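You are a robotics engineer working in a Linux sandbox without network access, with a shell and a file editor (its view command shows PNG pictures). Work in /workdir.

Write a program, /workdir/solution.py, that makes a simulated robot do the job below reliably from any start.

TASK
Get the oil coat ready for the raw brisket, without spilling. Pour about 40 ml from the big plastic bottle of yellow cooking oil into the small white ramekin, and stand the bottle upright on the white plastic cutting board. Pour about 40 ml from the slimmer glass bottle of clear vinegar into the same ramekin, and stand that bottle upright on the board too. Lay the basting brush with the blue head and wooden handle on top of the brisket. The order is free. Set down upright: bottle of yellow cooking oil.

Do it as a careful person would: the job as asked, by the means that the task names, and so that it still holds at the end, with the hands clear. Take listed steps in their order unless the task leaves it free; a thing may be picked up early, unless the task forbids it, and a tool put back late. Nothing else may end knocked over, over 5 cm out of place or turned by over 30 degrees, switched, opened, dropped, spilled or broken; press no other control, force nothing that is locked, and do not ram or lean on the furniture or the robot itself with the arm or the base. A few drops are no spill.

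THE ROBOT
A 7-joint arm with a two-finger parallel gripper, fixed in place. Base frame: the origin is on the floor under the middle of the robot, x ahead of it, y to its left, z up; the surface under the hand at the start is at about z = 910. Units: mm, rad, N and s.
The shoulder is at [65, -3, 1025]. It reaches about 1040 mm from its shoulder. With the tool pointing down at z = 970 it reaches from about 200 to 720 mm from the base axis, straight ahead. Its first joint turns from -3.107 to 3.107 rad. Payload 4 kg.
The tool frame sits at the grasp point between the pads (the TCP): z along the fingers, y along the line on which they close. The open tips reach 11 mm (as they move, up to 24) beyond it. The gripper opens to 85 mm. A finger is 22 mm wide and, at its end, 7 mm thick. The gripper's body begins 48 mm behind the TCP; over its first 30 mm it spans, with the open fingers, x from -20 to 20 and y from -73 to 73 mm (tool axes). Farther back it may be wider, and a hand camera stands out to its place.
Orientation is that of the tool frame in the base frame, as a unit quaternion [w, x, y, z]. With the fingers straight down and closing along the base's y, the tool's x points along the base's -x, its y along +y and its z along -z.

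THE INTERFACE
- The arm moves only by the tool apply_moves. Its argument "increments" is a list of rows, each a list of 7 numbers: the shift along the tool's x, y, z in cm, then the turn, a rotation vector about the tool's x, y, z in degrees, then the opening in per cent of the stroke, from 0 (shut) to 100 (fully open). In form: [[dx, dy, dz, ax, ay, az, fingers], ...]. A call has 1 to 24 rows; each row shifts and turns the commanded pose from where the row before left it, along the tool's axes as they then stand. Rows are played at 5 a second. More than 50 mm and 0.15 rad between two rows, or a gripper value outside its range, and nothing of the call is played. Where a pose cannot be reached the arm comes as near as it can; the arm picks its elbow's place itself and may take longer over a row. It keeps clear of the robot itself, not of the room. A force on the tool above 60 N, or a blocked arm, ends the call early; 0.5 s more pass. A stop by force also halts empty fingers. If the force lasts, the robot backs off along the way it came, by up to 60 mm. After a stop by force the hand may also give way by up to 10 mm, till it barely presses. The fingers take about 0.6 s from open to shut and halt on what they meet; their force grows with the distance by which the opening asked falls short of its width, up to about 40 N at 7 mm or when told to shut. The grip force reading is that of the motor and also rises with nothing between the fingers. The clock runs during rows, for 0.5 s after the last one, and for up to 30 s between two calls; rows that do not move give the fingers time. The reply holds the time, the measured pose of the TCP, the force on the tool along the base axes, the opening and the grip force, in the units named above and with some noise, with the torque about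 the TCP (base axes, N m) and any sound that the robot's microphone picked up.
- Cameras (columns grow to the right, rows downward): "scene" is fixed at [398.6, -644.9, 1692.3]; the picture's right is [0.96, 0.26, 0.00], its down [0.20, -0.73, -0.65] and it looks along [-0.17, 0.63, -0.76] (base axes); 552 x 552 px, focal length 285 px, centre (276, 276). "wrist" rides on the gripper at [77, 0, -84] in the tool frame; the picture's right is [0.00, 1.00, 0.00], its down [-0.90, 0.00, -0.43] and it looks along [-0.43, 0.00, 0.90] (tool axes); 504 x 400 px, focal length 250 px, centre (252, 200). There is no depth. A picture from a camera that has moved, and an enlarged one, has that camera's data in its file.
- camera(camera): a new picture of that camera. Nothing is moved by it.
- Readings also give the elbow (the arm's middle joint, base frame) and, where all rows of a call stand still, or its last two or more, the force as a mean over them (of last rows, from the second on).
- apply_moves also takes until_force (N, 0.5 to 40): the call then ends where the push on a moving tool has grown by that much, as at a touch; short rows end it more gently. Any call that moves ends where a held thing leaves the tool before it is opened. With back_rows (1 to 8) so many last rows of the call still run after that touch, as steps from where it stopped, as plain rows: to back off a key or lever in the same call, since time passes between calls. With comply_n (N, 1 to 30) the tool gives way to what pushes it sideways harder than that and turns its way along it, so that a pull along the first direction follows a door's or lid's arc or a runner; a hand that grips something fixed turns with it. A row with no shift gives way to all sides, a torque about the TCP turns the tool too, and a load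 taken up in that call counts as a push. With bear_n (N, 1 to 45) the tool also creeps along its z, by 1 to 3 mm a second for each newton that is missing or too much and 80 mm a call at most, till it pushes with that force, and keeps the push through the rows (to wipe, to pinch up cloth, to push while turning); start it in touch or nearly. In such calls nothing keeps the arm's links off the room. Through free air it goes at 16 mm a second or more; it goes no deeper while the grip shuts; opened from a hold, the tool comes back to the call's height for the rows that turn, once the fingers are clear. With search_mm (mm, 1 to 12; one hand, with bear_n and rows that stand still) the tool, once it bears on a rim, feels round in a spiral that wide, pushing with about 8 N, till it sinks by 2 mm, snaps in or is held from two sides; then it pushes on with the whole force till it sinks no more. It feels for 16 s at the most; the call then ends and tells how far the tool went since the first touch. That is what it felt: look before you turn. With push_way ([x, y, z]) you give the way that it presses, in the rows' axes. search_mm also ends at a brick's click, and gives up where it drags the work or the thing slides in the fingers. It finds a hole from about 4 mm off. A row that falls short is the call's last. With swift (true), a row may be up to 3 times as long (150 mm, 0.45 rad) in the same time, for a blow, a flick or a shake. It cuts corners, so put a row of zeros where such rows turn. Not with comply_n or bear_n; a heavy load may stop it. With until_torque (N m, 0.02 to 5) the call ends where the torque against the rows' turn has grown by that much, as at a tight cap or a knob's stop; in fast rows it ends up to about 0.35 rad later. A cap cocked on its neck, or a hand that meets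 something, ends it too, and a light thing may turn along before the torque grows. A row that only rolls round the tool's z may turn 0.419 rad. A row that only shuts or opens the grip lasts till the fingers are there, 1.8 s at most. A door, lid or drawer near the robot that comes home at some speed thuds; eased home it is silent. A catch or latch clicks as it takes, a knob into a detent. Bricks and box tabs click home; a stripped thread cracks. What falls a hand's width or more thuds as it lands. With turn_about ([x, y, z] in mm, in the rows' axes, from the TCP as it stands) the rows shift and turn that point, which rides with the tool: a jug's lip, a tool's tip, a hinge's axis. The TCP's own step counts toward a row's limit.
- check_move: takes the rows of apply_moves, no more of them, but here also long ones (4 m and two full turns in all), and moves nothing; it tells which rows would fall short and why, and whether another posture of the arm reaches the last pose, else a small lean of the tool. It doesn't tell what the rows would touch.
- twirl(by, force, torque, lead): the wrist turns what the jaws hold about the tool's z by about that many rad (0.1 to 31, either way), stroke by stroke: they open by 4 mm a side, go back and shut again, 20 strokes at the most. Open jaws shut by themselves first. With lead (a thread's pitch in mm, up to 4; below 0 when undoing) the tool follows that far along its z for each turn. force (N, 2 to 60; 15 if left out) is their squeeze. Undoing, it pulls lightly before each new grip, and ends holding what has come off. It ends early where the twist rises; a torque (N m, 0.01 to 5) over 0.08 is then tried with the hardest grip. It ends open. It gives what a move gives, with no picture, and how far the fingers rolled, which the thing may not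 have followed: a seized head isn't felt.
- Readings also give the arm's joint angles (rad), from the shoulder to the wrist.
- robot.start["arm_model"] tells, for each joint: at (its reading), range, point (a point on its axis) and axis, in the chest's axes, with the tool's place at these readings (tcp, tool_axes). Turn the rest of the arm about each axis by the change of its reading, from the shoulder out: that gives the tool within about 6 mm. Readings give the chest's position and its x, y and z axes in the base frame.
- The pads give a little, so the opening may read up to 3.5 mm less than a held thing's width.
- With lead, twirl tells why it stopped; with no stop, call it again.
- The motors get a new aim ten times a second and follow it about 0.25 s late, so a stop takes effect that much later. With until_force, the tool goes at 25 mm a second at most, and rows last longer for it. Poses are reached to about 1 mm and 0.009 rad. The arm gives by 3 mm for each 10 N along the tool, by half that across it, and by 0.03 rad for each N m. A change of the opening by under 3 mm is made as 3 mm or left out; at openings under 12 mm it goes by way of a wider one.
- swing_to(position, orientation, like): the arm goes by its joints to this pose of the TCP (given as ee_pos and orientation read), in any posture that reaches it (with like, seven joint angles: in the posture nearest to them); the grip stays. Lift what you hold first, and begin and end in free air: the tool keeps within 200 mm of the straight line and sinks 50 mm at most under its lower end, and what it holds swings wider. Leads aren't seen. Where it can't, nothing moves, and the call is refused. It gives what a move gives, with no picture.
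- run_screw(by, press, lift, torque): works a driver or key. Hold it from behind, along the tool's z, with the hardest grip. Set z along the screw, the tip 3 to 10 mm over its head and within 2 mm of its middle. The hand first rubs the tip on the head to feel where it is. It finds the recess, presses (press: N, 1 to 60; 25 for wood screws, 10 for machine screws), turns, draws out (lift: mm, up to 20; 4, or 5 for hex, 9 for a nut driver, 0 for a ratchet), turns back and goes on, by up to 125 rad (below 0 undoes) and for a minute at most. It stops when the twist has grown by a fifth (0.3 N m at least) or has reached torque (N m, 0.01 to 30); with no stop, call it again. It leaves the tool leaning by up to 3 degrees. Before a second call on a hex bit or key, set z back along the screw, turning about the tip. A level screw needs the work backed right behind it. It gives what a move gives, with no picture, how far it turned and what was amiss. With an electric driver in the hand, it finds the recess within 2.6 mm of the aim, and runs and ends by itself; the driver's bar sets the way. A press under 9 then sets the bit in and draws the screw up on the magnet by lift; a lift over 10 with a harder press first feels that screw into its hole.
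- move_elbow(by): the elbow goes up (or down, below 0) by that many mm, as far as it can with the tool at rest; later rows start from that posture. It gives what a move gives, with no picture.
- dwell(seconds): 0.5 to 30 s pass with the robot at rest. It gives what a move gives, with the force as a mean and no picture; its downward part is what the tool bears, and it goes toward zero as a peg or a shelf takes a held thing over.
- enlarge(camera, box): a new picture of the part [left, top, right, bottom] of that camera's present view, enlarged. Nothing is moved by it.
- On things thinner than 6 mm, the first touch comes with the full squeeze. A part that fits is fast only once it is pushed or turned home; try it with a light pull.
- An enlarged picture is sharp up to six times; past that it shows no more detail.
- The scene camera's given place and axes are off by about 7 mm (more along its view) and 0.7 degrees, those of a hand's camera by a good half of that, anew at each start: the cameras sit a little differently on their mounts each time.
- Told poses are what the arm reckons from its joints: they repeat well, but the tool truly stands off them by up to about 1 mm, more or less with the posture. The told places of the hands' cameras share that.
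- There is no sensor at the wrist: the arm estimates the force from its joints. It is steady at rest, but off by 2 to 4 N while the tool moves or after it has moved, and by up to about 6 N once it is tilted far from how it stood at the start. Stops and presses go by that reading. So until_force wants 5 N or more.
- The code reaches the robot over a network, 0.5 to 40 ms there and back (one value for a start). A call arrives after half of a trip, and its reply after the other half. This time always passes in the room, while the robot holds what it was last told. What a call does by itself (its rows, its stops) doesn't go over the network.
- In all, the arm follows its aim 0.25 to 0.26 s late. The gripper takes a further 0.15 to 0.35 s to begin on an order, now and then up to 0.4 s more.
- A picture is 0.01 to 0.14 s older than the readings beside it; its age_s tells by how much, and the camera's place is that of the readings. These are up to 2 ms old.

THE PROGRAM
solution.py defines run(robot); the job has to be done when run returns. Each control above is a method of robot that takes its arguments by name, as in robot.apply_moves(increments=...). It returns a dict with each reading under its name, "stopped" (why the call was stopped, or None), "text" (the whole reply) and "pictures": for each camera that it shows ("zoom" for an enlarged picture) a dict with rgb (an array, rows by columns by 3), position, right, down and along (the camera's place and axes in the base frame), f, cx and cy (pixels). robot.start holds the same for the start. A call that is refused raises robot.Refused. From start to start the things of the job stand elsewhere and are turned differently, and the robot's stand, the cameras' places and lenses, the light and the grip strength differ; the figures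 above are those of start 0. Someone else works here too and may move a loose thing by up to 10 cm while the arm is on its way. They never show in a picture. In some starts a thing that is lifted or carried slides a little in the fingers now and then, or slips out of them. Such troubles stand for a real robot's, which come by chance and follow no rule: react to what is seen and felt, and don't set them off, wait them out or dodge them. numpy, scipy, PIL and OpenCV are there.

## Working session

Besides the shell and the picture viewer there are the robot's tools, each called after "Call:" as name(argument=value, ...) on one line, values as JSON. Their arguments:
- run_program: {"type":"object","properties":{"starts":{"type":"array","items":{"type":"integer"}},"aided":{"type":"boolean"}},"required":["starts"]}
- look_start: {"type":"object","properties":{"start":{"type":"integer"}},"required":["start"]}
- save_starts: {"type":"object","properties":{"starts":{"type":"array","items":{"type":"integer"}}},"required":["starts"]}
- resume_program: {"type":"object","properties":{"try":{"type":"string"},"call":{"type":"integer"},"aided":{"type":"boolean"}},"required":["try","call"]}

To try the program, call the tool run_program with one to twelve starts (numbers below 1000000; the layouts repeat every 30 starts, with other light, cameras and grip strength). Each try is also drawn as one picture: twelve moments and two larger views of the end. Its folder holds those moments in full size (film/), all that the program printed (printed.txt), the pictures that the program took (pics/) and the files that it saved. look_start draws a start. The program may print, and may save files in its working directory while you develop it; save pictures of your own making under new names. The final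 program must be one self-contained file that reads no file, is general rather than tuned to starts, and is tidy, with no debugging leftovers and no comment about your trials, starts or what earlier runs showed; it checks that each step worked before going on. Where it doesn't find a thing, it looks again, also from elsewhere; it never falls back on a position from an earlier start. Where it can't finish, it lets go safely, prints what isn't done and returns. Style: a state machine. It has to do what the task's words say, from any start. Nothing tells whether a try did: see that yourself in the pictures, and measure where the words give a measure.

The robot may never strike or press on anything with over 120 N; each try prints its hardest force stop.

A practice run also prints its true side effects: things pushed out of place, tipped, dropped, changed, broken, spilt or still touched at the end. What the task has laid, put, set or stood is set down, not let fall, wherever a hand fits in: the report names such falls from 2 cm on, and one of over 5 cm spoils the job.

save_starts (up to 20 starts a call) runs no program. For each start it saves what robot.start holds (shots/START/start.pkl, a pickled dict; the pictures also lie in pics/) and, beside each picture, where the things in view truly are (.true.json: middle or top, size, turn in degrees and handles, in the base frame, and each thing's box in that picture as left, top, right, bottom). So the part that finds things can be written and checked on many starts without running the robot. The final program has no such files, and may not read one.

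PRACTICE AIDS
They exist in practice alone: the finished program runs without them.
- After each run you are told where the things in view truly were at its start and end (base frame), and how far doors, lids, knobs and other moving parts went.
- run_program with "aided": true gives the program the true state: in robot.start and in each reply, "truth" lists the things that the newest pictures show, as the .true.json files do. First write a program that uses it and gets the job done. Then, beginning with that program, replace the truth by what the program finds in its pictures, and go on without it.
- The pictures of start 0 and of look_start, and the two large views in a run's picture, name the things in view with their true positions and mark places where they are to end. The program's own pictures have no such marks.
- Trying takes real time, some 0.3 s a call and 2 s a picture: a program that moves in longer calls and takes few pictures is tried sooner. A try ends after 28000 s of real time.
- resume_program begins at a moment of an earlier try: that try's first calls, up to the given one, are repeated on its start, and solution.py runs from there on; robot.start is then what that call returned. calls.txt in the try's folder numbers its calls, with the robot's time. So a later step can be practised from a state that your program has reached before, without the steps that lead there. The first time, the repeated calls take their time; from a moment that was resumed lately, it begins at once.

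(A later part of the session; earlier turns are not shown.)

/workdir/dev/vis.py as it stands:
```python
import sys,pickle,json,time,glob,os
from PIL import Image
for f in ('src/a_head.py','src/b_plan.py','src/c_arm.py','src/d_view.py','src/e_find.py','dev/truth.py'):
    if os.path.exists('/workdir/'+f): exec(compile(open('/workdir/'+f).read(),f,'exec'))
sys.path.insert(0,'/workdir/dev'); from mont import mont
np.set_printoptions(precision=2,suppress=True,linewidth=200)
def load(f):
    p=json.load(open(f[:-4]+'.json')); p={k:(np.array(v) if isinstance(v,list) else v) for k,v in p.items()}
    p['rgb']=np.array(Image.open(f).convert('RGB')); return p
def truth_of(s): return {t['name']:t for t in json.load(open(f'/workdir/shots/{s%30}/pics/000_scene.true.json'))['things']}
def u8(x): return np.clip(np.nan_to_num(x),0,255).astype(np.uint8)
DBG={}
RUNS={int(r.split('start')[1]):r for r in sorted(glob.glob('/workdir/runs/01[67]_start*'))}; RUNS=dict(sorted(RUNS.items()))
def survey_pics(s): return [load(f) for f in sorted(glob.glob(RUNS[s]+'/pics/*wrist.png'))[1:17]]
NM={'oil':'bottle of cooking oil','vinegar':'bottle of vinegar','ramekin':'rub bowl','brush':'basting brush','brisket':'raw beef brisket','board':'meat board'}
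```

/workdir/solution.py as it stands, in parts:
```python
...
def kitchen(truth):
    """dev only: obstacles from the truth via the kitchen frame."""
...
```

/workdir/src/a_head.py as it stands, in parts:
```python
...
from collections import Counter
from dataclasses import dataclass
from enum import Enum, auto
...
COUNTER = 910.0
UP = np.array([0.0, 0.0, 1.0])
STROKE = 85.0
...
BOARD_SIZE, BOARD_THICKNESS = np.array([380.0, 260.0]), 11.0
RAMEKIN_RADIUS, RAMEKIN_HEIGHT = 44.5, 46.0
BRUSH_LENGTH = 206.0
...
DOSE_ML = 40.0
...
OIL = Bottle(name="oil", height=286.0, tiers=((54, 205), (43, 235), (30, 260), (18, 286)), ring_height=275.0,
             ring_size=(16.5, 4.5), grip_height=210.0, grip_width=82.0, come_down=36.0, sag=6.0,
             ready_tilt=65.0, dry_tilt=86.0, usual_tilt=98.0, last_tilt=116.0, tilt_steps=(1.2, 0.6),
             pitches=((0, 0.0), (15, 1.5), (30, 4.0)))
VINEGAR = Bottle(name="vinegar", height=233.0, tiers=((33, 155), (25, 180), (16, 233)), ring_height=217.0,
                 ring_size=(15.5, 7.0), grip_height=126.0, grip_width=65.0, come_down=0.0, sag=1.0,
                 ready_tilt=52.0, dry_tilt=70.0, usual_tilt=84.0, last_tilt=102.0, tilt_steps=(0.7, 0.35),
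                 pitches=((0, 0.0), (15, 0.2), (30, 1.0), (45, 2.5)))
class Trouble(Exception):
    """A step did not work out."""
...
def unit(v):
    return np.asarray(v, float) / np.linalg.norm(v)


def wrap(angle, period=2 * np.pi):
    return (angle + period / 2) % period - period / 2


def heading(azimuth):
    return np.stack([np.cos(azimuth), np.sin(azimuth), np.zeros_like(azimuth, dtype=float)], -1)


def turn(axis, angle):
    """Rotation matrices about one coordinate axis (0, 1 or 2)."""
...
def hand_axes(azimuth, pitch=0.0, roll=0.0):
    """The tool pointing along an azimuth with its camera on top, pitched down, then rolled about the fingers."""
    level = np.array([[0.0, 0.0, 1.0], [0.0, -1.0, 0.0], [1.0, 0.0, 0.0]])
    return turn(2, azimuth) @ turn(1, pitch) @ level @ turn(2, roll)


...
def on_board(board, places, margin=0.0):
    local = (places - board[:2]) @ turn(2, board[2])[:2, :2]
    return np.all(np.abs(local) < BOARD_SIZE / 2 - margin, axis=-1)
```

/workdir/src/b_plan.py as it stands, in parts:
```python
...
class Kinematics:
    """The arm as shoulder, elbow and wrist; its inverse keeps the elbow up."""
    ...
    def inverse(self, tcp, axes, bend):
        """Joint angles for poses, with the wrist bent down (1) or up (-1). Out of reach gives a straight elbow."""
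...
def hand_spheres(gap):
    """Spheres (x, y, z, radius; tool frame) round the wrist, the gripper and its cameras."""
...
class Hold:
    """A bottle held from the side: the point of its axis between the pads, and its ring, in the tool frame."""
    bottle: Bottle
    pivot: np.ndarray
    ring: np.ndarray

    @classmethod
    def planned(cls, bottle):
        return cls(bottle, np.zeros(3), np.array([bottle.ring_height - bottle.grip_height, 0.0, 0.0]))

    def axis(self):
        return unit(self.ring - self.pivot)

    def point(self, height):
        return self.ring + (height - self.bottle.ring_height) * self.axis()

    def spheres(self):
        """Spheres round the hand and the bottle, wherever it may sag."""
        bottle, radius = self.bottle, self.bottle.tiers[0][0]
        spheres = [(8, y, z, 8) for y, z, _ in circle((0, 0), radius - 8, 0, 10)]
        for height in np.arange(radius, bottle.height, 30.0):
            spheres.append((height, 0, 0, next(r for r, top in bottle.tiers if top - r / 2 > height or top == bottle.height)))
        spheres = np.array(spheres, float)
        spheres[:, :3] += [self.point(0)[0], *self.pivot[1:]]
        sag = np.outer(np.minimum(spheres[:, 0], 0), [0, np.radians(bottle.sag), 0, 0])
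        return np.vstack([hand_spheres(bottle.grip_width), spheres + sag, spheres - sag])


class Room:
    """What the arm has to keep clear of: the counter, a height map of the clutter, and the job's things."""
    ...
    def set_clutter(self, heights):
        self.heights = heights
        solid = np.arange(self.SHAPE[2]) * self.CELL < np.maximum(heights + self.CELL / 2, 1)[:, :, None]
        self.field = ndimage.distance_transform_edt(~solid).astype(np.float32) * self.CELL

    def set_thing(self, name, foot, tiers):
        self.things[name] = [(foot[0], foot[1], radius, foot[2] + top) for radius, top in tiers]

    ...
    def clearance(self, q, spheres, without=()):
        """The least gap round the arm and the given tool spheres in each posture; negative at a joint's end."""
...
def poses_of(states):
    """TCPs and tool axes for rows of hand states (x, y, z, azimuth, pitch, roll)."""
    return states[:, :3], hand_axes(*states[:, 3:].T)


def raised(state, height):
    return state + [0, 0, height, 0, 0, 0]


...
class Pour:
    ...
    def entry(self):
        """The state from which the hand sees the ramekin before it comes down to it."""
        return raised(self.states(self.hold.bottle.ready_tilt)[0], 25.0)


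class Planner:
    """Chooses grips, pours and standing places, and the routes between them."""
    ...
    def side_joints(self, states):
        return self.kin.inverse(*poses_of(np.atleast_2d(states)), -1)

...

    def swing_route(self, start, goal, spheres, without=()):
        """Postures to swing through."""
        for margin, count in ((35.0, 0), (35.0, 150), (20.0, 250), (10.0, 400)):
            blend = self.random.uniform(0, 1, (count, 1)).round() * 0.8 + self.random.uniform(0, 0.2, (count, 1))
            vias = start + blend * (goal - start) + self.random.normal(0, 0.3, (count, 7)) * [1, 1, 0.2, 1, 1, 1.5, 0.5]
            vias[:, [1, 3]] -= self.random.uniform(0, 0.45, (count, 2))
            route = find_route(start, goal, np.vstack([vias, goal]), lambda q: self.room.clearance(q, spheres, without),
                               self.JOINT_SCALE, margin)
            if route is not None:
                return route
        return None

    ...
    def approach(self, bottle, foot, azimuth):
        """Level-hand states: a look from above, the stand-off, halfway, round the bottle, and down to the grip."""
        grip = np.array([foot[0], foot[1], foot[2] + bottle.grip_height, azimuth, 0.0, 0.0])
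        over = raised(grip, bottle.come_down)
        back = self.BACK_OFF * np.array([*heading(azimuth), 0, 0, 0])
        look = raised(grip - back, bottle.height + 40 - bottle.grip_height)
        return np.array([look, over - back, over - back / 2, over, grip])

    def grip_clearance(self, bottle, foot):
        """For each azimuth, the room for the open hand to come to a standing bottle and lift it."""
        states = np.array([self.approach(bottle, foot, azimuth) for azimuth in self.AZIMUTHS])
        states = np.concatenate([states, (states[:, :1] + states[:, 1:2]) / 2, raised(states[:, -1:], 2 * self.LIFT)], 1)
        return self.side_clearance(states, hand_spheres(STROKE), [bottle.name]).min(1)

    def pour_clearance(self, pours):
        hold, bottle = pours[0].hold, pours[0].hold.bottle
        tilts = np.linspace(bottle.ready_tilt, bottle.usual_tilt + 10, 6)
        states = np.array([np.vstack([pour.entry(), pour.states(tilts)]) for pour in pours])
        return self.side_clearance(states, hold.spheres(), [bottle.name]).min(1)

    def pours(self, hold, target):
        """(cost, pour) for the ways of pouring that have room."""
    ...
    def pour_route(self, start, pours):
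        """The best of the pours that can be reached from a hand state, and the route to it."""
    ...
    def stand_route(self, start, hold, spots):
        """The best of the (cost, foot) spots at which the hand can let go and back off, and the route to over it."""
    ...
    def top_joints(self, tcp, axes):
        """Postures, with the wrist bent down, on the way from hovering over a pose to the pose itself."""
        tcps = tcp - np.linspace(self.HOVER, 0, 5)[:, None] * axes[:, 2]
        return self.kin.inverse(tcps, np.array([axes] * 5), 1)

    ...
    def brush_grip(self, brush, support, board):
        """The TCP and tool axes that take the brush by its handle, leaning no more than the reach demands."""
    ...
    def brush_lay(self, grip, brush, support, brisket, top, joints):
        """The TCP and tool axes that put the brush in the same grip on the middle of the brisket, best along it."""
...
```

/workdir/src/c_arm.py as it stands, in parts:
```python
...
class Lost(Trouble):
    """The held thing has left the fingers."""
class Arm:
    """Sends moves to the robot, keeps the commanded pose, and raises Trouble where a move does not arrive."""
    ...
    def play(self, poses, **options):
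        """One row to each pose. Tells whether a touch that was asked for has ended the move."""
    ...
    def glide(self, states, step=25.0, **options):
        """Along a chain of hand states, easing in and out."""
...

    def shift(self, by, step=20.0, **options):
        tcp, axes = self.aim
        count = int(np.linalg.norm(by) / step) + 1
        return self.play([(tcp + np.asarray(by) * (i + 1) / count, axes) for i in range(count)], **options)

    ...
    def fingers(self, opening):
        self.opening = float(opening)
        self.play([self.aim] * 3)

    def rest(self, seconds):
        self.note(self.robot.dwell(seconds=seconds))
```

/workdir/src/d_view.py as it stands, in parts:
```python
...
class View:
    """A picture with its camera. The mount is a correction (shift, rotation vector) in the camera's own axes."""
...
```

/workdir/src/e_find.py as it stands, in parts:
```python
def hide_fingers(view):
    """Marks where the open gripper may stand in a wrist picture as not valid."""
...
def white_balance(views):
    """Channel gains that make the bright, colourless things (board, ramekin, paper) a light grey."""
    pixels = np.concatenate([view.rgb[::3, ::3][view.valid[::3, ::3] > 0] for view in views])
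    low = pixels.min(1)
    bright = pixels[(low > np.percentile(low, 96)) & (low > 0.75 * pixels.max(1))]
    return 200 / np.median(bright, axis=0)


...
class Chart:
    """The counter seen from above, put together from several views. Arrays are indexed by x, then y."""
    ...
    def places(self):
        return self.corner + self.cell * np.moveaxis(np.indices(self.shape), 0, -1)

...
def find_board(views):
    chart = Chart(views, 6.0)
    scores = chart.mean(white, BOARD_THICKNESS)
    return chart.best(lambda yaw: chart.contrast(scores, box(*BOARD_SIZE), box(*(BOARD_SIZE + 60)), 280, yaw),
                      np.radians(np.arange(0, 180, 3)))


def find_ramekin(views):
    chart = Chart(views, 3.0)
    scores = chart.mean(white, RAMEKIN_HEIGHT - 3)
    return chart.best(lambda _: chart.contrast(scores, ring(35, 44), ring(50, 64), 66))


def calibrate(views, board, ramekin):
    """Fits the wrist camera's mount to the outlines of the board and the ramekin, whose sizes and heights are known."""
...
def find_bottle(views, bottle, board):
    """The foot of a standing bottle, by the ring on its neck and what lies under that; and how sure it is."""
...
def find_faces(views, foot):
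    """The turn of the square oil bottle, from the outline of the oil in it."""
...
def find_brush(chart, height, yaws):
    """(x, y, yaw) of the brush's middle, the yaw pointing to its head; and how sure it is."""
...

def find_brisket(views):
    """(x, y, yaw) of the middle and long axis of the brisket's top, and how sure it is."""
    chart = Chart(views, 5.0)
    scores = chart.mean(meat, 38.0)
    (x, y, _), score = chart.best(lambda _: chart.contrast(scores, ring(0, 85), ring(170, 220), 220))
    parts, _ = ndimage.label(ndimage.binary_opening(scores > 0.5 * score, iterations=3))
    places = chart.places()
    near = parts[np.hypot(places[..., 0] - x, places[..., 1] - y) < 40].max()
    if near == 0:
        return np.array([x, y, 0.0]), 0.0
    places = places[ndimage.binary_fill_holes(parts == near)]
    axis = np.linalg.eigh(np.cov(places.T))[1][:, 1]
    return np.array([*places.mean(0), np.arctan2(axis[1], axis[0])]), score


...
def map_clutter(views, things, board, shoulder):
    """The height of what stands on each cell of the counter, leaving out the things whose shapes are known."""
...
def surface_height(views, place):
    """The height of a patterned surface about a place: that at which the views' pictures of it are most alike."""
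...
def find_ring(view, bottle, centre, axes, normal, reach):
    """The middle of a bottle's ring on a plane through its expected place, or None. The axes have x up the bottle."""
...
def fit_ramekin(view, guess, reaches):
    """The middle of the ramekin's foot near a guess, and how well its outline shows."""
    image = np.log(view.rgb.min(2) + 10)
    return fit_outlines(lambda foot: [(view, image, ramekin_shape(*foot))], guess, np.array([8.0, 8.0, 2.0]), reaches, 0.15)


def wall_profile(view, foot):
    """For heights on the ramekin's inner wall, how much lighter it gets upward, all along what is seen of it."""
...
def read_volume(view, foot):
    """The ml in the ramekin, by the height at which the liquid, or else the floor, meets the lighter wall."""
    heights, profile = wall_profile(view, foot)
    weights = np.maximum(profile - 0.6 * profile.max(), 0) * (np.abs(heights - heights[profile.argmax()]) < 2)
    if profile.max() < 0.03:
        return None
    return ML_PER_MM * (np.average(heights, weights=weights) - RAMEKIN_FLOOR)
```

```bash
cd /workdir; sed -i "/DBG\['ring'\]/d" src/e_find.py; cat > src/f_job.py <<'E'
# ---------------------------------------------------------------- the job

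class State(Enum):
    SURVEY = auto()
    CHOOSE = auto()
    GRASP = auto()
    POUR = auto()
    STAND = auto()
    PICK_BRUSH = auto()
    LAY_BRUSH = auto()
    RECOVER = auto()
    FINISH = auto()


def survey_states(shoulder, round_number):
    """Hand states on two arcs from which the wrist camera overlooks the counter; each round stands a little aside."""
    aside = round_number % 3
    arcs = []
    for radius, z, pitch, azimuths, skew in ((350, 1390, 50, np.linspace(75, -90, 12), 40),
                                             (380, 1370, 60, np.linspace(-45, 45, 8), np.linspace(-30, 20, 8))):
        azimuths = azimuths - 5 * aside
        xy = shoulder[:2] + (radius + 10 * aside) * heading(np.radians(azimuths))[:, :2]
        arcs.append(np.column_stack(np.broadcast_arrays(*xy.T, z - 8 * aside, *np.radians(
            np.broadcast_arrays(azimuths + skew, pitch, 0)))))
    return np.vstack(arcs)


class Job:
    """The state machine. Each state does one step, checks it and names the next state; Trouble leads to RECOVER."""
    MOST_TROUBLES = 12
    MOST_ATTEMPTS = 5

    def __init__(self, robot):
        self.robot = robot
        self.kin = Kinematics(robot.start)
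        self.room = Room(self.kin)
        self.planner = Planner(self.kin, self.room)
        self.arm = Arm(robot, self.kin)
        self.mount, self.balance = np.zeros(6), np.ones(3)
        self.views, self.surveys, self.fresh, self.mapped = [], 0, False, False
        self.board = self.ramekin = self.brisket = self.brush = self.faces = None
        self.feet, self.poured, self.brush_laid = {}, {OIL: 0.0, VINEGAR: 0.0}, False
        self.plan, self.hold, self.brush_held = None, None, None
        self.troubles, self.attempts = 0, Counter()

    def run(self):
        steps = {State.SURVEY: self.survey, State.CHOOSE: self.choose, State.GRASP: self.grasp, State.POUR: self.pour,
                 State.STAND: self.stand, State.PICK_BRUSH: self.pick_brush, State.LAY_BRUSH: self.lay_brush,
                 State.RECOVER: self.recover}
        state = State.SURVEY
        while state is not State.FINISH:
            try:
                state = steps[state]()
            except (Trouble, self.robot.Refused) as trouble:
                print(f"{state.name}: {trouble}")
                self.troubles += 1
                if isinstance(trouble, Lost):
                    self.hold = self.brush_held = None
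                state = State.RECOVER if self.troubles < 2 * self.MOST_TROUBLES else State.FINISH
        self.finish()

    # ------------------------------------------------------------ helpers

    def look(self):
        return View(self.robot.camera(camera="wrist")["pictures"]["wrist"], self.mount, self.balance)

    def swing(self, joints, spheres):
        route = self.planner.swing_route(self.arm.joints, joints, spheres)
        if route is None:
            raise Trouble("no free way for the arm")
        for posture in route[1:]:
            self.arm.swing(posture)

    def move(self, *states, **options):
        return self.arm.glide(np.vstack([self.arm.state(), *states]), **options)

    def place_bottle(self, bottle, foot):
        self.feet[bottle] = foot
        self.room.set_thing(bottle.name, foot, bottle.tiers)

    def place_ramekin(self, foot):
        self.ramekin = foot
        self.room.set_thing("ramekin", foot, [(RAMEKIN_RADIUS, RAMEKIN_HEIGHT)])

    def support(self, place):
        return COUNTER + BOARD_THICKNESS * on_board(self.board, place[:2])

    def needs_pour(self, bottle):
        return self.poured[bottle] < DOSE_ML - 7

    def stands_on_board(self, bottle):
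        return bottle in self.feet and on_board(self.board, self.feet[bottle][:2], bottle.tiers[0][0] - 10)

    def open_work(self):
        work = [f"pour the {bottle.name}" for bottle in (OIL, VINEGAR) if self.needs_pour(bottle)]
        work += [f"stand the {bottle.name} on the board" for bottle in (OIL, VINEGAR) if not self.stands_on_board(bottle)]
        return work + ["lay the brush on the brisket"] * (not self.brush_laid)

    # ------------------------------------------------------------ looking round and choosing

    def survey(self):
        """Looks over the counter and finds the things anew."""
        if not self.surveys:
            self.arm.shift(max(0, COUNTER + 352 - self.arm.tcp[2]) * UP, step=30)
            near = np.linalg.norm(Chart([], Room.CELL).places() - self.kin.shoulder[:2], axis=-1) < 200
            self.room.set_clutter(np.where(near, 0.0, 330.0))
        states = survey_states(self.kin.shoulder, self.surveys)
        self.surveys += 1
        self.swing(self.kin.inverse(*poses_of(states[:1]), 1)[0], hand_spheres(STROKE))
        pictures = [self.look().picture]
        for leg in zip(states, states[1:]):
            self.arm.glide(np.array(leg), step=36)
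            pictures.append(self.look().picture)
        self.balance = white_balance([hide_fingers(View(picture)) for picture in pictures])
        self.views = [hide_fingers(View(picture, self.mount, self.balance)) for picture in pictures]
        self.find_things()
        self.fresh, self.mapped = True, False
        return State.CHOOSE

    def find_things(self):
        views = self.views
        (board, board_score), (ramekin, ramekin_score) = find_board(views), find_ramekin(views)
        if board_score < 0.35 or ramekin_score < 0.25:
            raise Trouble("the board or the ramekin is not in sight")
        self.mount, self.board, ramekin, agree = calibrate(views, board, ramekin)
        if agree < 0.5:
            raise Trouble("the outlines of the board and the ramekin are not clear")
        self.feet, self.room.things = {}, {}
        self.place_ramekin(np.array([*ramekin, COUNTER]))
        for bottle in (OIL, VINEGAR):
            foot, score = find_bottle(views, bottle, self.board)
            if score > 0.22:
                self.place_bottle(bottle, foot)
        if OIL in self.feet:
            self.faces = find_faces(views, self.feet[OIL])
        brisket, score = find_brisket(views)
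        top = surface_height(views, brisket) if score > 0.4 else None
        self.brisket = None if top is None else (brisket, top)
        self.brush_laid = top is not None and brush_lies_at(views, brisket, top)
        brush, score = find_brush(Chart(views, 3.0), 10.0, np.radians(np.arange(0, 360, 5)))
        self.brush = brush if score > 0.25 else None

    def choose(self):
        """Picks the next step that has room: the oil, the vinegar, then the brush."""
        if self.fresh and not self.open_work():
            return State.FINISH
        if not self.mapped:
            self.room.set_clutter(map_clutter(self.views, self.room.things, self.board, self.kin.shoulder))
            self.mapped = True
        pouring = [bottle for bottle in (OIL, VINEGAR) if self.needs_pour(bottle)]
        choices = [(bottle, True) for bottle in pouring[:1]]
        choices += [(bottle, False) for bottle in (VINEGAR, OIL) if not self.stands_on_board(bottle)]
        choices += [(bottle, True) for bottle in pouring[1:]]
        if len(self.feet) == 2 or self.troubles > 1:
            for bottle, to_pour in choices:
                if bottle in self.feet and self.attempts[bottle] < self.MOST_ATTEMPTS:
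                    azimuth = self.planner.grip(bottle, self.feet[bottle], self.faces if bottle is OIL else None,
                                                self.ramekin if to_pour else None)
                    if azimuth is not None:
                        self.plan = bottle, azimuth, to_pour
                        return State.GRASP
            if not (self.brush_laid or self.brush is None or self.brisket is None
                    or self.attempts["brush"] >= self.MOST_ATTEMPTS):
                return State.PICK_BRUSH
        if not self.fresh:
            return State.SURVEY
        self.attempts["look again"] += 1
        if self.attempts["look again"] > 3:
            return State.FINISH
        raise Trouble("something is not in sight or cannot be got at")

    # ------------------------------------------------------------ the bottles

    def sight_bottle(self, bottle, foot, from_above):
        """The foot of a standing bottle as the wrist camera sees it now, which must be about where it was."""
        centre, upright = foot + bottle.ring_height * UP, hand_axes(self.arm.state()[3])
        ring = find_ring(hide_fingers(self.look()) if from_above else self.look(), bottle, centre, upright,
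                         UP if from_above else upright[:, 2], 30.0)
        if ring is None or np.linalg.norm(ring - centre) > 14:
            raise Trouble(f"the {bottle.name} does not stand where it was expected")
        return np.array([*ring[:2], foot[2]])

    def ring_in_hand(self, view, bottle, expected):
        tcp, axes = self.arm.tcp, self.arm.axes
        ring = find_ring(view, bottle, tcp + axes @ expected, axes, axes[:, 2], 25.0)
        if ring is None:
            raise Trouble(f"the {bottle.name}'s neck is not where it should be in the hand")
        return axes.T @ (ring - tcp)

    def check_hold(self, view):
        """Follows the held bottle by its ring, and objects when it has slid or leans too far."""
        hold = self.hold
        if self.arm.gap < hold.bottle.grip_width - 8:
            raise Trouble(f"the {hold.bottle.name} has slid in the fingers")
        hold.ring = self.ring_in_hand(view, hold.bottle, hold.ring)
        if hold.axis()[0] < np.cos(np.radians(16)):
            raise Trouble(f"the {hold.bottle.name} leans in the fingers")

    def grasp(self):
        """Comes to a bottle from the side, looking at each stage, grips it and lifts it."""
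        (bottle, azimuth, to_pour), arm = self.plan, self.arm
        self.attempts[bottle] += 1
        self.fresh, foot = False, self.feet[bottle]
        if bottle is OIL:
            azimuth -= np.clip(wrap(azimuth - self.faces, np.pi / 2), -0.045, 0.045)
        self.swing(self.planner.side_joints(self.planner.approach(bottle, foot, azimuth)[0])[0], hand_spheres(STROKE))
        for stage in (1, 2, 3):
            foot = self.sight_bottle(bottle, foot, from_above=stage == 1)
            self.move(self.planner.approach(bottle, foot, azimuth)[stage], step=18)
        self.place_bottle(bottle, foot)
        if bottle.come_down:
            arm.shift(-(bottle.come_down + 3) * UP, step=3, until_force=6)
        arm.fingers(0)
        if abs(arm.gap - bottle.grip_width) > 5:
            raise Trouble(f"the fingers did not close well on the {bottle.name}")
        lever = np.array([foot[2] + bottle.ring_height - arm.tcp[2], 0, 0])
        ring = self.ring_in_hand(self.look(), bottle, lever)
        self.hold = Hold(bottle, np.array([0, *ring[1:]]), lever + [0, *ring[1:]])
        self.ring_bias = ring - self.hold.ring
        arm.shift(Planner.LIFT * UP, step=8)
        self.check_hold(self.look())
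        return State.POUR if to_pour else State.STAND

    def sight_ramekin(self, view, reaches, most_shift):
        foot, agree = fit_ramekin(view, self.ramekin, reaches)
        if agree < 0.6 or np.linalg.norm((foot - self.ramekin)[:2]) > most_shift:
            raise Trouble("the ramekin is not where it was expected")
        return foot

    def pour(self):
        """Brings the bottle over the ramekin, aims by the wrist camera, pours the dose and tips the bottle back."""
        bottle = self.hold.bottle
        pour, route = self.planner.pour_route(self.arm.state(), self.planner.pours(self.hold, self.ramekin))
        if pour is None:
            raise Trouble(f"no room to pour the {bottle.name}")
        self.arm.glide(route)
        try:
            for tilts in ([bottle.ready_tilt, bottle.dry_tilt - 8], [bottle.dry_tilt]):
                view = self.look()
                self.check_hold(view)
                pour.target = np.array([*self.sight_ramekin(view, (14, 7, 3, 2), 15)[:2], COUNTER])
                self.place_ramekin(pour.target)
                self.move(pour.states(np.linspace(tilts[0], tilts[-1], len(tilts) ** 2)), step=15)
            self.dose(pour)
        except Lost:
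            raise
        except Trouble:
            self.tip_back(pour)
            raise
        self.tip_back(pour)
        return State.STAND

    def tip_back(self, pour):
        tilt = np.degrees(np.arccos(self.arm.aim[1][2, 0]))
        self.move(pour.states(np.linspace(tilt, pour.hold.bottle.ready_tilt, 5)), pour.entry(), step=20)

    def dose(self, pour):
        """Tips on in small steps while watching the level rise, stops short of the dose, and tops up if need be."""
        arm, bottle = self.arm, pour.hold.bottle

        def gauge():
            view = self.look()
            volume = read_volume(view, self.sight_ramekin(view, (4, 2), 8))
            if volume is None:
                raise Trouble("the level in the ramekin cannot be read")
            self.check_hold(view)
            return volume

        def tip(tilt):
            arm.play(zip(*poses_of(pour.states(tilt))))

        tilt = bottle.dry_tilt
        before = gauge() - self.poured[bottle]
        while self.needs_pour(bottle):
            record = [(arm.time, self.poured[bottle])]
            while True:
                tip(tilt)
                poured = self.poured[bottle] = gauge() - before
                record.append((arm.time, poured))
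                since, earlier = record[-min(3, len(record))]
                flow = max(0.0, (poured - earlier) / (arm.time - since))
                if poured + 1.3 * flow >= DOSE_ML - 1:
                    break
                if flow < 1.5 + (DOSE_ML - poured) / 12:
                    tilt += bottle.tilt_steps[int(poured - record[0][1] > 2.5)]
                if tilt > bottle.last_tilt:
                    raise Trouble(f"no more {bottle.name} comes")
            tip(tilt - 7)
            arm.rest(2.5)
            self.poured[bottle] = gauge() - before
            tilt -= 1
        print(f"poured {self.poured[bottle]:.0f} ml of {bottle.name}")

    def spots(self, bottle):
        """(cost, foot) of free places on the board; best near its ends and away from the brush."""
        spots, reach = [], BOARD_SIZE / 2 - bottle.tiers[0][0] - 30
        for along, across in product((-1, -0.5, 0, 0.5, 1), (-1, 0, 1)):
            place = self.board[:2] + turn(2, self.board[2])[:2, :2] @ (reach * [along, across])
            cost = 0.8 * (1 - abs(along)) + 0.2 * abs(across)
            if self.brush is not None and not self.brush_laid:
                cost += max(0, 260 - np.linalg.norm(place - self.brush[:2])) / 40
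            spots.append((cost, np.array([*place, COUNTER + BOARD_THICKNESS])))
        return spots

    def stand(self):
        """Carries the bottle to the board (or else back), sets it down by touch, lets go and sees that it stands."""
        arm, hold, bottle = self.arm, self.hold, self.hold.bottle
        for spots in (self.spots(bottle), [(0.0, self.feet[bottle])]):
            foot, route = self.planner.stand_route(arm.state(), hold, spots)
            if route is not None:
                break
        else:
            raise Trouble(f"no room to stand the {bottle.name}")
        arm.glide(route)
        with suppress(Trouble):
            self.check_hold(self.look())
        azimuth, lean = route[-1, 3], np.clip(hold.axis()[1], -0.25, 0.25)
        self.move([*route[-1, :5], -lean])
        height = arm.tcp[2] + hold.point(0) @ hold.axis() - foot[2]
        if not (arm.shift(-max(0, height - 10) * UP, step=5, until_force=5) or arm.shift(-40 * UP, step=1.7, until_force=5)):
            raise Trouble(f"the {bottle.name} did not touch down")
        self.hold = None
        arm.fingers(100)
        self.place_bottle(bottle, foot)
        self.move(*self.planner.approach(bottle, foot, azimuth)[3::-1], step=15)
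        self.place_bottle(bottle, self.sight_bottle(bottle, foot, from_above=True))
        if bottle is OIL:
            self.faces = azimuth
        return State.CHOOSE if self.troubles_seen == self.troubles else State.SURVEY

    # ------------------------------------------------------------ the brush

    def brush_spheres(self):
        """Spheres round the hand and the brush that it holds."""
        (tcp, axes), brush, support = self.brush_held
        points = [*brush[:2], support + 6] + np.linspace(-0.5, 0.5, 7)[:, None] * BRUSH_LENGTH * heading(brush[2])
        return np.vstack([hand_spheres(20.0), np.column_stack([(points - tcp) @ axes, np.full(7, 22.0)])])

    def pick_brush(self):
        """Looks at the brush from just above, pinches its handle and lifts it."""
        arm, brush = self.arm, self.brush
        self.attempts["brush"] += 1
        self.fresh, support = False, self.support(brush)
        grip = self.planner.brush_grip(brush, support, self.board)
        if grip is None:
            raise Trouble("no room to take the brush")
        arm.opening = 100.0
        self.swing(self.planner.top_joints(*grip)[0], hand_spheres(STROKE))
        chart = Chart([hide_fingers(self.look())], 1.0, brush[:2] - 160, (320, 320))
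        seen, score = find_brush(chart, support - COUNTER + 9, brush[2] + np.radians(np.arange(-12, 12.5, 1)))
        if score < 0.15 or np.linalg.norm(seen[:2] - brush[:2]) > 15:
            raise Trouble("the brush does not lie where it was expected")
        spin = turn(2, seen[2] - brush[2])
        tcp, axes = [*seen[:2], 0] + spin @ (grip[0] - [*brush[:2], 0]), spin @ grip[1]
        arm.opening = 42.0
        arm.line(tcp - 0.6 * Planner.HOVER * axes[:, 2], axes)
        arm.line(tcp - 12 * axes[:, 2], axes, step=15)
        arm.shift(16 * axes[:, 2], step=1.5, until_force=5)
        arm.line(arm.tcp + 2.5 * UP, axes)
        arm.fingers(0)
        if not 7 < arm.gap < 24:
            raise Trouble("the fingers did not close on the brush's handle")
        self.brush_held = arm.aim, seen, support
        arm.shift(15 * UP, step=8)
        arm.line(tcp - Planner.HOVER * axes[:, 2], axes)
        if arm.gap < 7:
            raise Lost("the brush did not come along")
        return State.LAY_BRUSH

    def lay_brush(self):
        """Brings the brush over the brisket, lowers it to just above the meat and lets go."""
        arm, (brisket, top) = self.arm, self.brisket
        lay = self.planner.brush_lay(*self.brush_held, brisket, top + 4, arm.joints)
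        if lay is None:
            raise Trouble("no room to lay the brush down")
        tcp, axes = lay
        self.swing(self.planner.top_joints(tcp, axes)[0], self.brush_spheres())
        view = self.look()
        if arm.gap < 7:
            raise Lost("the brush has left the fingers")
        arm.line(tcp - 15 * axes[:, 2], axes)
        arm.shift(15 * axes[:, 2], step=1.5, until_force=5)
        self.brush_held = None
        arm.fingers(45)
        arm.shift(10 * UP)
        arm.line(tcp - Planner.HOVER * axes[:, 2], axes)
        arm.fingers(100)
        self.brush_laid = True
        return State.SURVEY

    # ------------------------------------------------------------ when something goes wrong

    def back_out(self):
        """Draws the open hand up and back from whatever is between the fingers, as far as there is room."""
        arm, spheres = self.arm, hand_spheres(STROKE)
        for shift in (36 * UP, -Planner.BACK_OFF * arm.axes[:, 2], 80 * UP):
            tcp, axes = arm.aim
            shares = np.linspace(0, 1, 9)
            joints = self.kin.inverse(tcp + shares[:, None] * shift, np.array([axes] * 9), np.sign(arm.joints[5]))
            gaps = self.room.clearance(joints, spheres[spheres[:, 2] < -50])
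            free = np.logical_and.accumulate(gaps >= min(gaps[0] - 1, 10))
            if free[1]:
                arm.shift(shares[free][-1] * shift, step=12)

    def recover(self):
        """Puts down what is held, clears the hand and looks again."""
        if self.troubles < self.MOST_TROUBLES:
            if self.hold is not None:
                return State.STAND
            if self.brush_held is not None:
                return State.LAY_BRUSH
        self.let_go()
        return State.SURVEY if self.troubles < self.MOST_TROUBLES else State.FINISH

    def let_go(self):
        """Lowers a held thing onto whatever is below, opens the fingers and backs out."""
        if self.hold is not None:
            self.move(raised(self.arm.state() * [1, 1, 1, 1, 0, 0], 0))
        if self.hold is not None or self.brush_held is not None:
            while self.arm.tcp[2] > COUNTER + 25 and not self.arm.shift(-60 * UP, step=3, until_force=5):
                pass
        self.hold = self.brush_held = None
        self.arm.fingers(100)
        self.back_out()

    def finish(self):
        work = self.open_work()
        print("Not done: " + "; ".join(work) if work else "The job is done.")


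def run(robot):
    Job(robot).run()
E
python3 - <<'E'
s=open('/workdir/src/f_job.py').read()
s=s.replace("        self.troubles, self.attempts = 0, Counter()","        self.troubles, self.attempts, self.in_doubt = 0, Counter(), False")
s=s.replace("                self.troubles += 1\n","                self.troubles, self.in_doubt = self.troubles + 1, True\n")
s=s.replace("self.fresh, self.mapped = True, False\n","self.fresh, self.mapped, self.in_doubt = True, False, False\n")
s=s.replace("return State.CHOOSE if self.troubles_seen == self.troubles else State.SURVEY","return State.SURVEY if self.in_doubt else State.CHOOSE")
s=s.replace("""        self.hold = Hold(bottle, np.array([0, *ring[1:]]), lever + [0, *ring[1:]])
        self.ring_bias = ring - self.hold.ring
""","""        self.hold = Hold(bottle, np.zeros(3), lever, ring - lever)
""")
s=s.replace("hold.ring = self.ring_in_hand(view, hold.bottle, hold.ring)","hold.ring = self.ring_in_hand(view, hold.bottle, hold.ring + hold.bias) - hold.bias")
s=s.replace("Hold(bottle, np.zeros(3), lever, ring - lever)","Hold(bottle, lever, ring - lever)")
open('/workdir/src/f_job.py','w').write(s)
s=open('/workdir/src/b_plan.py').read()
s=s.replace('''    """A bottle held from the side: the point of its axis between the pads, and its ring, in the tool frame."""
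    bottle: Bottle
    pivot: np.ndarray
    ring: np.ndarray
''','''    """A bottle held from the side, with its axis through the TCP."""
    bottle: Bottle
    ring: np.ndarray        # the middle of its ring in the tool frame
    bias: np.ndarray        # how far off the camera saw the ring while the bottle still stood
''').replace("cls(bottle, np.zeros(3), np.array([bottle.ring_height - bottle.grip_height, 0.0, 0.0]))","cls(bottle, np.array([bottle.ring_height - bottle.grip_height, 0.0, 0.0]), np.zeros(3))").replace("unit(self.ring - self.pivot)","unit(self.ring)").replace("spheres[:, :3] += [self.point(0)[0], *self.pivot[1:]]","spheres[:, 0] += self.point(0)[0]")
open('/workdir/src/b_plan.py','w').write(s)
s=open('/workdir/src/a_head.py').read()
s=s.replace("from dataclasses","from contextlib import suppress\nfrom dataclasses")
open('/workdir/src/a_head.py','w').write(s)
s=open('/workdir/src/c_arm.py').read()
a=s.index("    def shift"); b=s.index("    def swing")
s=s[:a]+'''    def line(self, tcp, axes, step=20.0, **options):
        """Straight to a pose."""
        start, start_axes = self.aim
        spin = Rotation.from_matrix(start_axes.T @ axes).as_rotvec()
        count = int(max(np.linalg.norm(tcp - start) / step, np.linalg.norm(spin) / 0.1)) + 1
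        poses = [(start + share * (tcp - start), start_axes @ Rotation.from_rotvec(share * spin).as_matrix())
                 for share in np.arange(1, count + 1) / count]
        return any(self.play(poses[first:first + 24], **options) for first in range(0, count, 24))

    def shift(self, by, step=20.0, **options):
        return self.line(self.aim[0] + by, self.aim[1], step, **options)

'''+s[b:]
open('/workdir/src/c_arm.py','w').write(s)
s=open('/workdir/src/e_find.py').read()
s=s.replace('''def find_brisket(views):''','''def brush_lies_at(views, place, z):
    """Whether the brush's blue head and its handle show about a place on a raised surface."""
    chart = Chart(views, 2.0, place[:2] - 220, (440, 440))
    brush, score = find_brush(chart, z - COUNTER + 8, np.radians(np.arange(0, 360, 4)))
    return score > 0.2 and np.linalg.norm(brush[:2] - place[:2]) < 60


def find_brisket(views):''')
s="# ---------------------------------------------------------------- finding things\n\n"+s
open('/workdir/src/e_find.py','w').write(s)
E
cat > dev/log.py <<'E'


# ---- dev logging
import time as _time
np.set_printoptions(precision=1,suppress=True,linewidth=200)
_NM={'oil':'bottle of cooking oil','vinegar':'bottle of vinegar','ramekin':'rub bowl','brush':'basting brush','brisket':'raw beef brisket','board':'meat board'}
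_T={}; _J=[]; _F=open('log.txt','w')
def _p(*a): print(*a,file=_F,flush=True)
def _note(truth):
    for t in truth or []:
        c=np.array(t.get('centre',t.get('top')),float); old=_T.get(t['name']); j=_J[0]
        held=j.hold is not None and _NM[j.hold.bottle.name]==t['name'] or (j.brush_held is not None and t['name']==_NM['brush'])
        if old is not None and t['name'] in _NM.values() and not held and np.linalg.norm(c-old['c'])>3: _p('   TRUTH',t['name'],old['c'],'->',c,'tilt',t.get('tilt'),'at',j.arm.time)
        _T[t['name']]=dict(t,c=c)
def _err(n,p):
    t=_T.get(_NM[n]); return None if t is None or p is None else np.asarray(p)[:2]-t['c'][:2]
def _look(self):
    r=self.robot.camera(camera='wrist'); _note(r.get('truth'))
    return View(r['pictures']['wrist'],self.mount,self.balance)
Job.look=_look
def _wrap(owner,name,after):
    get=owner.get if isinstance(owner,dict) else lambda n:getattr(owner,n); f=get(name)
    def g(*a,**k):
        t0=_time.process_time(); r=f(*a,**k); after(a,r,round(_time.process_time()-t0,1)); return r
    if isinstance(owner,dict): owner[name]=g
    else: setattr(owner,name,g)
def _state(n):
    f=getattr(Job,n)
    def g(self):
        if not _J: _J.append(self); _note(self.robot.start.get('truth'))
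        _p('==',n,self.arm.time,'cpu',round(_time.process_time()))
        try: return f(self)
        except Exception as e: _p('!!',n,repr(e),self.arm.time); raise
    setattr(Job,n,g)
for _n in ('survey','choose','grasp','pour','stand','pick_brush','lay_brush','recover'): _state(_n)
_G=globals(); _r=lambda x:None if x is None else round(float(x),2)
for _n in ('find_board','find_ramekin','find_bottle','find_brush','find_brisket'): _wrap(_G,_n,lambda a,r,t,n=_n:_p('  ',n,r[0],_r(r[1]),'cpu',t))
_wrap(_G,'calibrate',lambda a,r,t:_p('   mount',r[0][:3],np.degrees(r[0][3:])*10,_r(r[3])))
_wrap(_G,'find_ring',lambda a,r,t:a[5]>26 and _p('   ring',None if r is None else a[3].T@(r-a[2]),'vs truth',None if r is None or _err(a[1].name,r) is None else a[3].T@np.r_[_err(a[1].name,r),0]))
_wrap(_G,'fit_ramekin',lambda a,r,t:len(a[2])>2 and _p('   ramekin',r[0]-a[1],_r(r[1]),'vs truth',_err('ramekin',r[0])))
_wrap(_G,'read_volume',lambda a,r,t:_p('   t',_J[0].arm.time,'tilt',_r(np.degrees(np.arccos(_J[0].arm.axes[2,0]))),'ml',_r(r),'peak',_r(wall_profile(*a[:2])[1].max()),'gap',_J[0].arm.gap,'ring',_J[0].hold.ring,'ram',a[1]-_J[0].ramekin,'Fz',_J[0].arm.force[2]))
_wrap(Job,'find_things',lambda a,r,t:_p('   errors',*[(n,_err(n,p)) for n,p in (('board',a[0].board),('ramekin',a[0].ramekin),('oil',a[0].feet.get(OIL)),('vinegar',a[0].feet.get(VINEGAR)),('brush',a[0].brush))],'brisket',a[0].brisket,'laid',a[0].brush_laid,'cpu',t))
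def _hold(a,r,t):
    j=a[0]; tr=_T.get(_NM[j.hold.bottle.name])
    if abs(j.arm.axes[2,0])>0.36: _p('   hold ring',j.hold.ring,'bias',j.hold.bias,'gap',j.arm.gap,'mid',j.hold.point(j.hold.bottle.height/2),'true',None if tr is None else (j.arm.axes.T@(tr['c']-j.arm.tcp),tr.get('tilt')))
_wrap(Job,'check_hold',_hold)
_wrap(Arm,'fingers',lambda a,r,t:_p('   fingers',a[1],'gap',a[0].gap,'tcp',a[0].tcp,'t',a[0].time))
_wrap(Arm,'swing',lambda a,r,t:_p('   swing',np.round(a[1],2).tolist(),'off',round(np.abs(a[0].joints-a[1]).max(),2),'t',a[0].time))
_wrap(Arm,'play',lambda a,r,t:r and _p('   touch',a[0].tcp,a[0].force))
_wrap(Planner,'grip',lambda a,r,t:_p('   grip',a[1].name,None if r is None else np.degrees(r).round(),'pour' if a[4] is not None else 'park','cpu',t))
_wrap(Planner,'pour_route',lambda a,r,t:r[0] is not None and _p('   pour az',np.degrees([r[0].azimuth,r[0].pitch]),r[0].side,r[0].height,'gap',a[0].pour_clearance([r[0]]),'legs',len(r[1])-1,'cpu',t))
_wrap(Planner,'stand_route',lambda a,r,t:r[0] is not None and _p('   stand',r[0],np.degrees(r[1][-1,3]).round(),'legs',len(r[1])-1,'cpu',t))
_wrap(Planner,'brush_grip',lambda a,r,t:_p('   brush grip',r and (r[0],np.round(r[1][:,2],2).tolist()),'cpu',t))
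_wrap(Planner,'brush_lay',lambda a,r,t:_p('   brush lay',r and (r[0],np.round(r[1][:,2],2).tolist()),'cpu',t))
_wrap(Room,'set_clutter',lambda a,r,t:np.save('clutter.npy',a[1]))
E
cat > dev/build.sh <<'E'
#!/bin/bash
cd /workdir; python3 - "$@" <<'P'
import sys
parts=[open(f'src/{n}.py').read().strip('\n') for n in ('a_head','b_plan','c_arm','d_view','e_find','f_job')]
s='\n\n\n'.join(parts)+'\n'
for extra in sys.argv[1:]: s+=open(f'dev/{extra}.py').read()
open('solution.py','w').write(s)
P
python3 -m py_compile solution.py && wc -l solution.py
E
chmod +x dev/build.sh; dev/build.sh log; sed -i "s#'src/e_find.py',#'src/e_find.py','src/f_job.py',#" dev/vis.py
cat > dev/plantest.py <<'E'
exec(open('dev/vis.py').read())
st=pickle.load(open('shots/0/start.pkl','rb')); kin=Kinematics(st)
class R: start=st
for s in map(int,sys.argv[1:]):
    T=truth_of(s); j=Job(R); H,Rk,o=kitchen(list(T.values())); t0=time.process_time()
    j.room.set_clutter(np.load(f'dev/H{s}.npy') if os.path.exists(f'dev/H{s}.npy') else H); P=j.planner
    j.board=np.r_[T['meat board']['top'][:2],np.radians(T['meat board']['yaw'])]
    j.place_ramekin(np.r_[T['rub bowl']['centre'][:2],910.])
    for b in (OIL,VINEGAR): j.place_bottle(b,np.r_[T[NM[b.name]]['centre'][:2],910.])
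    j.faces=np.radians(T[NM['oil']]['yaw']); tb=T.get(NM['brush'])
    j.brush=np.r_[tb['centre'][:2],np.radians(tb['yaw'])] if tb else np.r_[Rk@[550,300]+o,j.board[2]]
    j.brisket=(np.r_[Rk@[541,-225]+o,j.board[2]-np.radians(111)],955.); j.mapped=True; out=[]; q=kin.inverse(*poses_of(survey_states(kin.shoulder,0)[-1:]),1)[0]
    for k in range(6):
        nxt=j.choose()
        if nxt is State.GRASP:
            b,az,tp=j.plan; j.attempts[b]+=1; ap=P.approach(b,j.feet[b],az); hold=Hold.planned(b); stt=raised(ap[-1],30)
            r=P.swing_route(q,P.side_joints(ap[0])[0],hand_spheres(85)); out+=[f'| {b.name[:3]} sw{None if r is None else len(r)-1} az{np.degrees(az):.0f} g{P.grip_clearance(b,j.feet[b])[np.argmin(abs(P.AZIMUTHS-az))]:.0f}']
            if tp:
                pour,route=P.pour_route(stt,P.pours(hold,j.ramekin)); 
                if pour is None: out+=['NOPOUR']; break
                stt=pour.entry(); j.poured[b]=40; out+=[f'P(az{np.degrees(pour.azimuth):.0f} p{np.degrees(pour.pitch):.0f} s{pour.side} h{pour.height:.0f} g{P.pour_clearance([pour])[0]:.0f} L{len(route)-1} z{route[:,2].max()-910:.0f})']
            foot,route=P.stand_route(stt,hold,j.spots(b))
            if foot is None: out+=['NOSTAND']; break
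            j.place_bottle(b,foot); out+=[f'S{((foot[:2]-o)@Rk).round()} L{len(route)-1}']; q=P.side_joints(P.approach(b,foot,route[-1,3])[0])[0]
            if b is OIL: j.faces=route[-1,3]
        elif nxt is State.PICK_BRUSH:
            g=P.brush_grip(j.brush,910.,j.board)
            if g is None: out+=['NOBRUSH']; break
            q1=P.top_joints(*g)[0]; r=P.swing_route(q,q1,hand_spheres(85)); j.brush_held=(g,j.brush,910.); l=P.brush_lay(*j.brush_held,*j.brisket,q1)
            r2=P.swing_route(q1,P.top_joints(*l)[0],j.brush_spheres()) if l else None
            out+=[f'| brush sw{None if r is None else len(r)-1} lean{np.degrees(np.arccos(-g[1][2,2])):.0f}/{np.degrees(g[1][2,1]):.0f} sw{None if r2 is None else len(r2)-1}']; break
        else: out+=[nxt]; break
    print(s,*out,'OPEN' if len(j.open_work())>1 else '',round(time.process_time()-t0),flush=True)
E
(python3 dev/plantest.py $(seq 0 2 29) > /tmp/a.txt 2>&1 & python3 dev/plantest.py $(seq 1 2 29) >/tmp/b.txt 2>&1; wait); sort -n /tmp/a.txt /tmp/b.txt
```

```text
1512 solution.py
0 | oil sw1 az75 g36 P(az70 p0 s1 h100 g14 L3 z288) S[446. 543.] L2 | vin sw1 az95 g34 P(az75 p0 s1 h100 g25 L2 z170) S[333. 426.] L2 | brush sw2 lean0/0 sw2  4
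1 | oil sw1 az15 g38 P(az-125 p0 s-1 h100 g19 L3 z341) S[400. 596.] L3 | vin sw1 az-65 g74 P(az-85 p0 s1 h100 g26 L2 z165) S[333. 426.] L2 | brush sw2 lean15/0 sw2  5
2 | oil sw1 az55 g10 NOPOUR OPEN 5
3 | oil sw1 az60 g61 P(az65 p0 s1 h112 g31 L3 z295) S[400. 596.] L2 | vin sw1 az-30 g49 P(az-50 p0 s1 h100 g27 L1 z156) S[333. 426.] L2 | brush sw2 lean15/0 sw2  4
4 | oil sw1 az110 g23 P(az110 p0 s1 h112 g31 L5 z333) S[400. 596.] L3 | vin sw2 az120 g34 P(az115 p0 s1 h100 g27 L1 z156) S[333. 426.] L2 | brush sw2 lean0/0 sw2  6
5 | oil sw1 az60 g50 P(az70 p0 s1 h100 g14 L3 z286) S[400. 596.] L2 | vin sw1 az90 g34 P(az80 p0 s1 h100 g27 L2 z156) S[333. 426.] L2 | brush sw2 lean0/0 sw2  6
6 | oil sw1 az60 g50 P(az70 p0 s1 h100 g9 L3 z286) S[400. 596.] L4 | vin sw1 az90 g34 P(az80 p0 s1 h100 g27 L2 z172) S[333. 426.] L2 | brush sw2 lean0/0 sw2  5
7 | oil sw1 az60 g39 P(az70 p0 s1 h100 g14 L4 z302) S[400. 596.] L2 | vin sw1 az85 g27 P(az80 p0 s1 h100 g27 L2 z156) S[333. 426.] L2 | brush sw2 lean0/0 sw2  6
8 | oil sw1 az70 g37 P(az-40 p0 s1 h100 g19 L5 z334) S[400. 596.] L3 | vin sw1 az95 g33 P(az125 p30 s1 h100 g20 L2 z166) S[333. 426.] L1 | brush sw2 lean0/0 sw2  5
9 | oil sw1 az85 g42 P(az70 p0 s1 h112 g31 L3 z309) S[446. 543.] L3 | vin sw1 az95 g34 P(az75 p0 s1 h100 g27 L1 z156) S[333. 426.] L2 | brush sw2 lean15/0 sw2  6
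10 | oil sw1 az15 g48 P(az-85 p0 s1 h112 g28 L2 z334) S[400. 596.] L3 | vin sw1 az-55 g76 P(az-75 p0 s1 h100 g27 L2 z172) S[333. 426.] L2 | brush sw2 lean0/0 sw2  5
11 | vin sw2 az30 g24 S[400. 617.] L2 | vin sw1 az-40 g81 P(az-120 p0 s-1 h100 g23 L2 z167) S[400. 617.] L2 | brush sw2 lean0/0 sw3 OPEN 5
12 | oil sw1 az60 g55 P(az75 p0 s1 h112 g31 L3 z288) S[354. 596.] L2 | vin sw2 az90 g34 P(az80 p0 s1 h100 g27 L1 z156) S[333. 426.] L2 | brush sw2 lean15/0 sw2  5
13 | oil sw1 az60 g50 P(az80 p0 s1 h112 g31 L3 z288) S[354. 596.] L3 | vin sw1 az-25 g41 P(az-40 p0 s1 h100 g27 L1 z156) S[333. 426.] L2 | brush sw2 lean15/0 sw2  4
14 | oil sw1 az45 g15 P(az60 p0 s1 h112 g31 L2 z309) S[400. 596.] L3 | vin sw1 az-30 g49 P(az-40 p0 s1 h100 g27 L1 z156) S[333. 426.] L2 | brush sw2 lean15/0 sw2  5
15 | oil sw1 az65 g26 P(az45 p0 s-1 h124 g9 L3 z348) S[400. 596.] L3 | brush sw1 lean0/0 sw2 OPEN 10
16 | oil sw1 az70 g37 P(az115 p30 s-1 h124 g15 L2 z276) S[400. 596.] L2 | vin sw1 az100 g35 P(az135 p30 s1 h100 g23 L2 z203) S[333. 363.] L2 | brush sw2 lean15/0 sw2  5
17 | oil sw1 az15 g42 P(az20 p0 s1 h112 g31 L4 z349) S[400. 596.] L2 | vin sw1 az-70 g78 P(az-85 p0 s1 h100 g27 L1 z156) S[333. 426.] L2 | brush sw2 lean15/0 sw2  6
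18 | oil sw1 az60 g61 P(az70 p0 s1 h112 g31 L2 z266) S[446. 543.] L2 | vin sw1 az-25 g39 P(az-40 p0 s1 h100 g27 L1 z156) S[333. 426.] L2 | brush sw2 lean15/0 sw2  4
19 | vin sw2 az-30 g12 S[467. 617.] L2 | vin sw1 az0 g49 P(az-70 p0 s-1 h100 g23 L3 z203) S[467. 617.] L2 | brush sw2 lean0/0 sw2 OPEN 6
20 | oil sw1 az90 g24 P(az75 p0 s1 h112 g31 L2 z334) S[446. 384.] L3 | vin sw1 az95 g34 P(az80 p0 s1 h100 g27 L1 z156) S[333. 617.] L2 | brush sw2 lean15/0 sw3  6
21 | oil sw1 az95 g57 P(az110 p0 s1 h124 g19 L2 z287) S[400. 596.] L2 | vin sw1 az-15 g41 P(az-20 p0 s1 h100 g25 L1 z156) S[333. 490.] L2 | brush sw1 lean15/0 sw2  5
22 | oil sw1 az70 g37 S[400. 596.] L2 | vin sw1 az100 g15 S[333. 426.] L2 | oil sw1 az120 g55 P(az-45 p0 s1 h112 g31 L3 z304) S[400. 596.] L3 | vin sw1 az100 g43 P(az-50 p0 s1 h100 g27 L2 z276) S[333. 426.] L2 | brush sw2 lean0/0 sw2  11
23 | oil sw1 az60 g63 P(az75 p0 s1 h112 g31 L3 z300) S[400. 543.] L2 | vin sw1 az100 g34 P(az80 p0 s1 h100 g27 L1 z156) S[333. 363.] L1 | brush sw2 lean0/0 sw2  10
24 | oil sw1 az60 g41 P(az75 p0 s1 h100 g19 L5 z302) S[400. 596.] L2 | vin sw1 az85 g34 P(az85 p0 s1 h100 g27 L1 z156) S[333. 426.] L2 | brush sw2 lean0/0 sw2  5
25 | oil sw1 az60 g59 P(az75 p0 s1 h112 g31 L3 z300) S[400. 596.] L2 | vin sw1 az-25 g41 P(az-45 p0 s1 h100 g27 L1 z156) S[333. 426.] L2 | brush sw2 lean15/0 sw2  5
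26 | oil sw1 az15 g48 P(az15 p0 s1 h112 g31 L2 z300) S[400. 596.] L2 | vin sw1 az-65 g57 P(az-80 p0 s1 h100 g27 L1 z156) S[333. 426.] L2 | brush sw2 lean0/0 sw2  6
27 | oil sw1 az80 g31 P(az70 p0 s1 h112 g31 L2 z264) S[446. 543.] L3 | vin sw1 az-30 g28 P(az-45 p0 s1 h100 g27 L1 z156) S[400. 363.] L1 | brush sw2 lean0/0 sw2  4
28 | oil sw1 az-55 g24 P(az-75 p0 s-1 h112 g31 L2 z305) S[354. 596.] L3 | vin sw1 az-45 g78 P(az-40 p0 s1 h100 g27 L2 z166) S[333. 363.] L1 | brush sw2 lean15/0 sw2  11
29 | oil sw1 az60 g51 P(az75 p0 s1 h100 g18 L4 z290) S[446. 543.] L2 | vin sw1 az95 g34 P(az85 p0 s1 h100 g27 L1 z156) S[333. 426.] L2 | brush sw2 lean15/0 sw2  6
```

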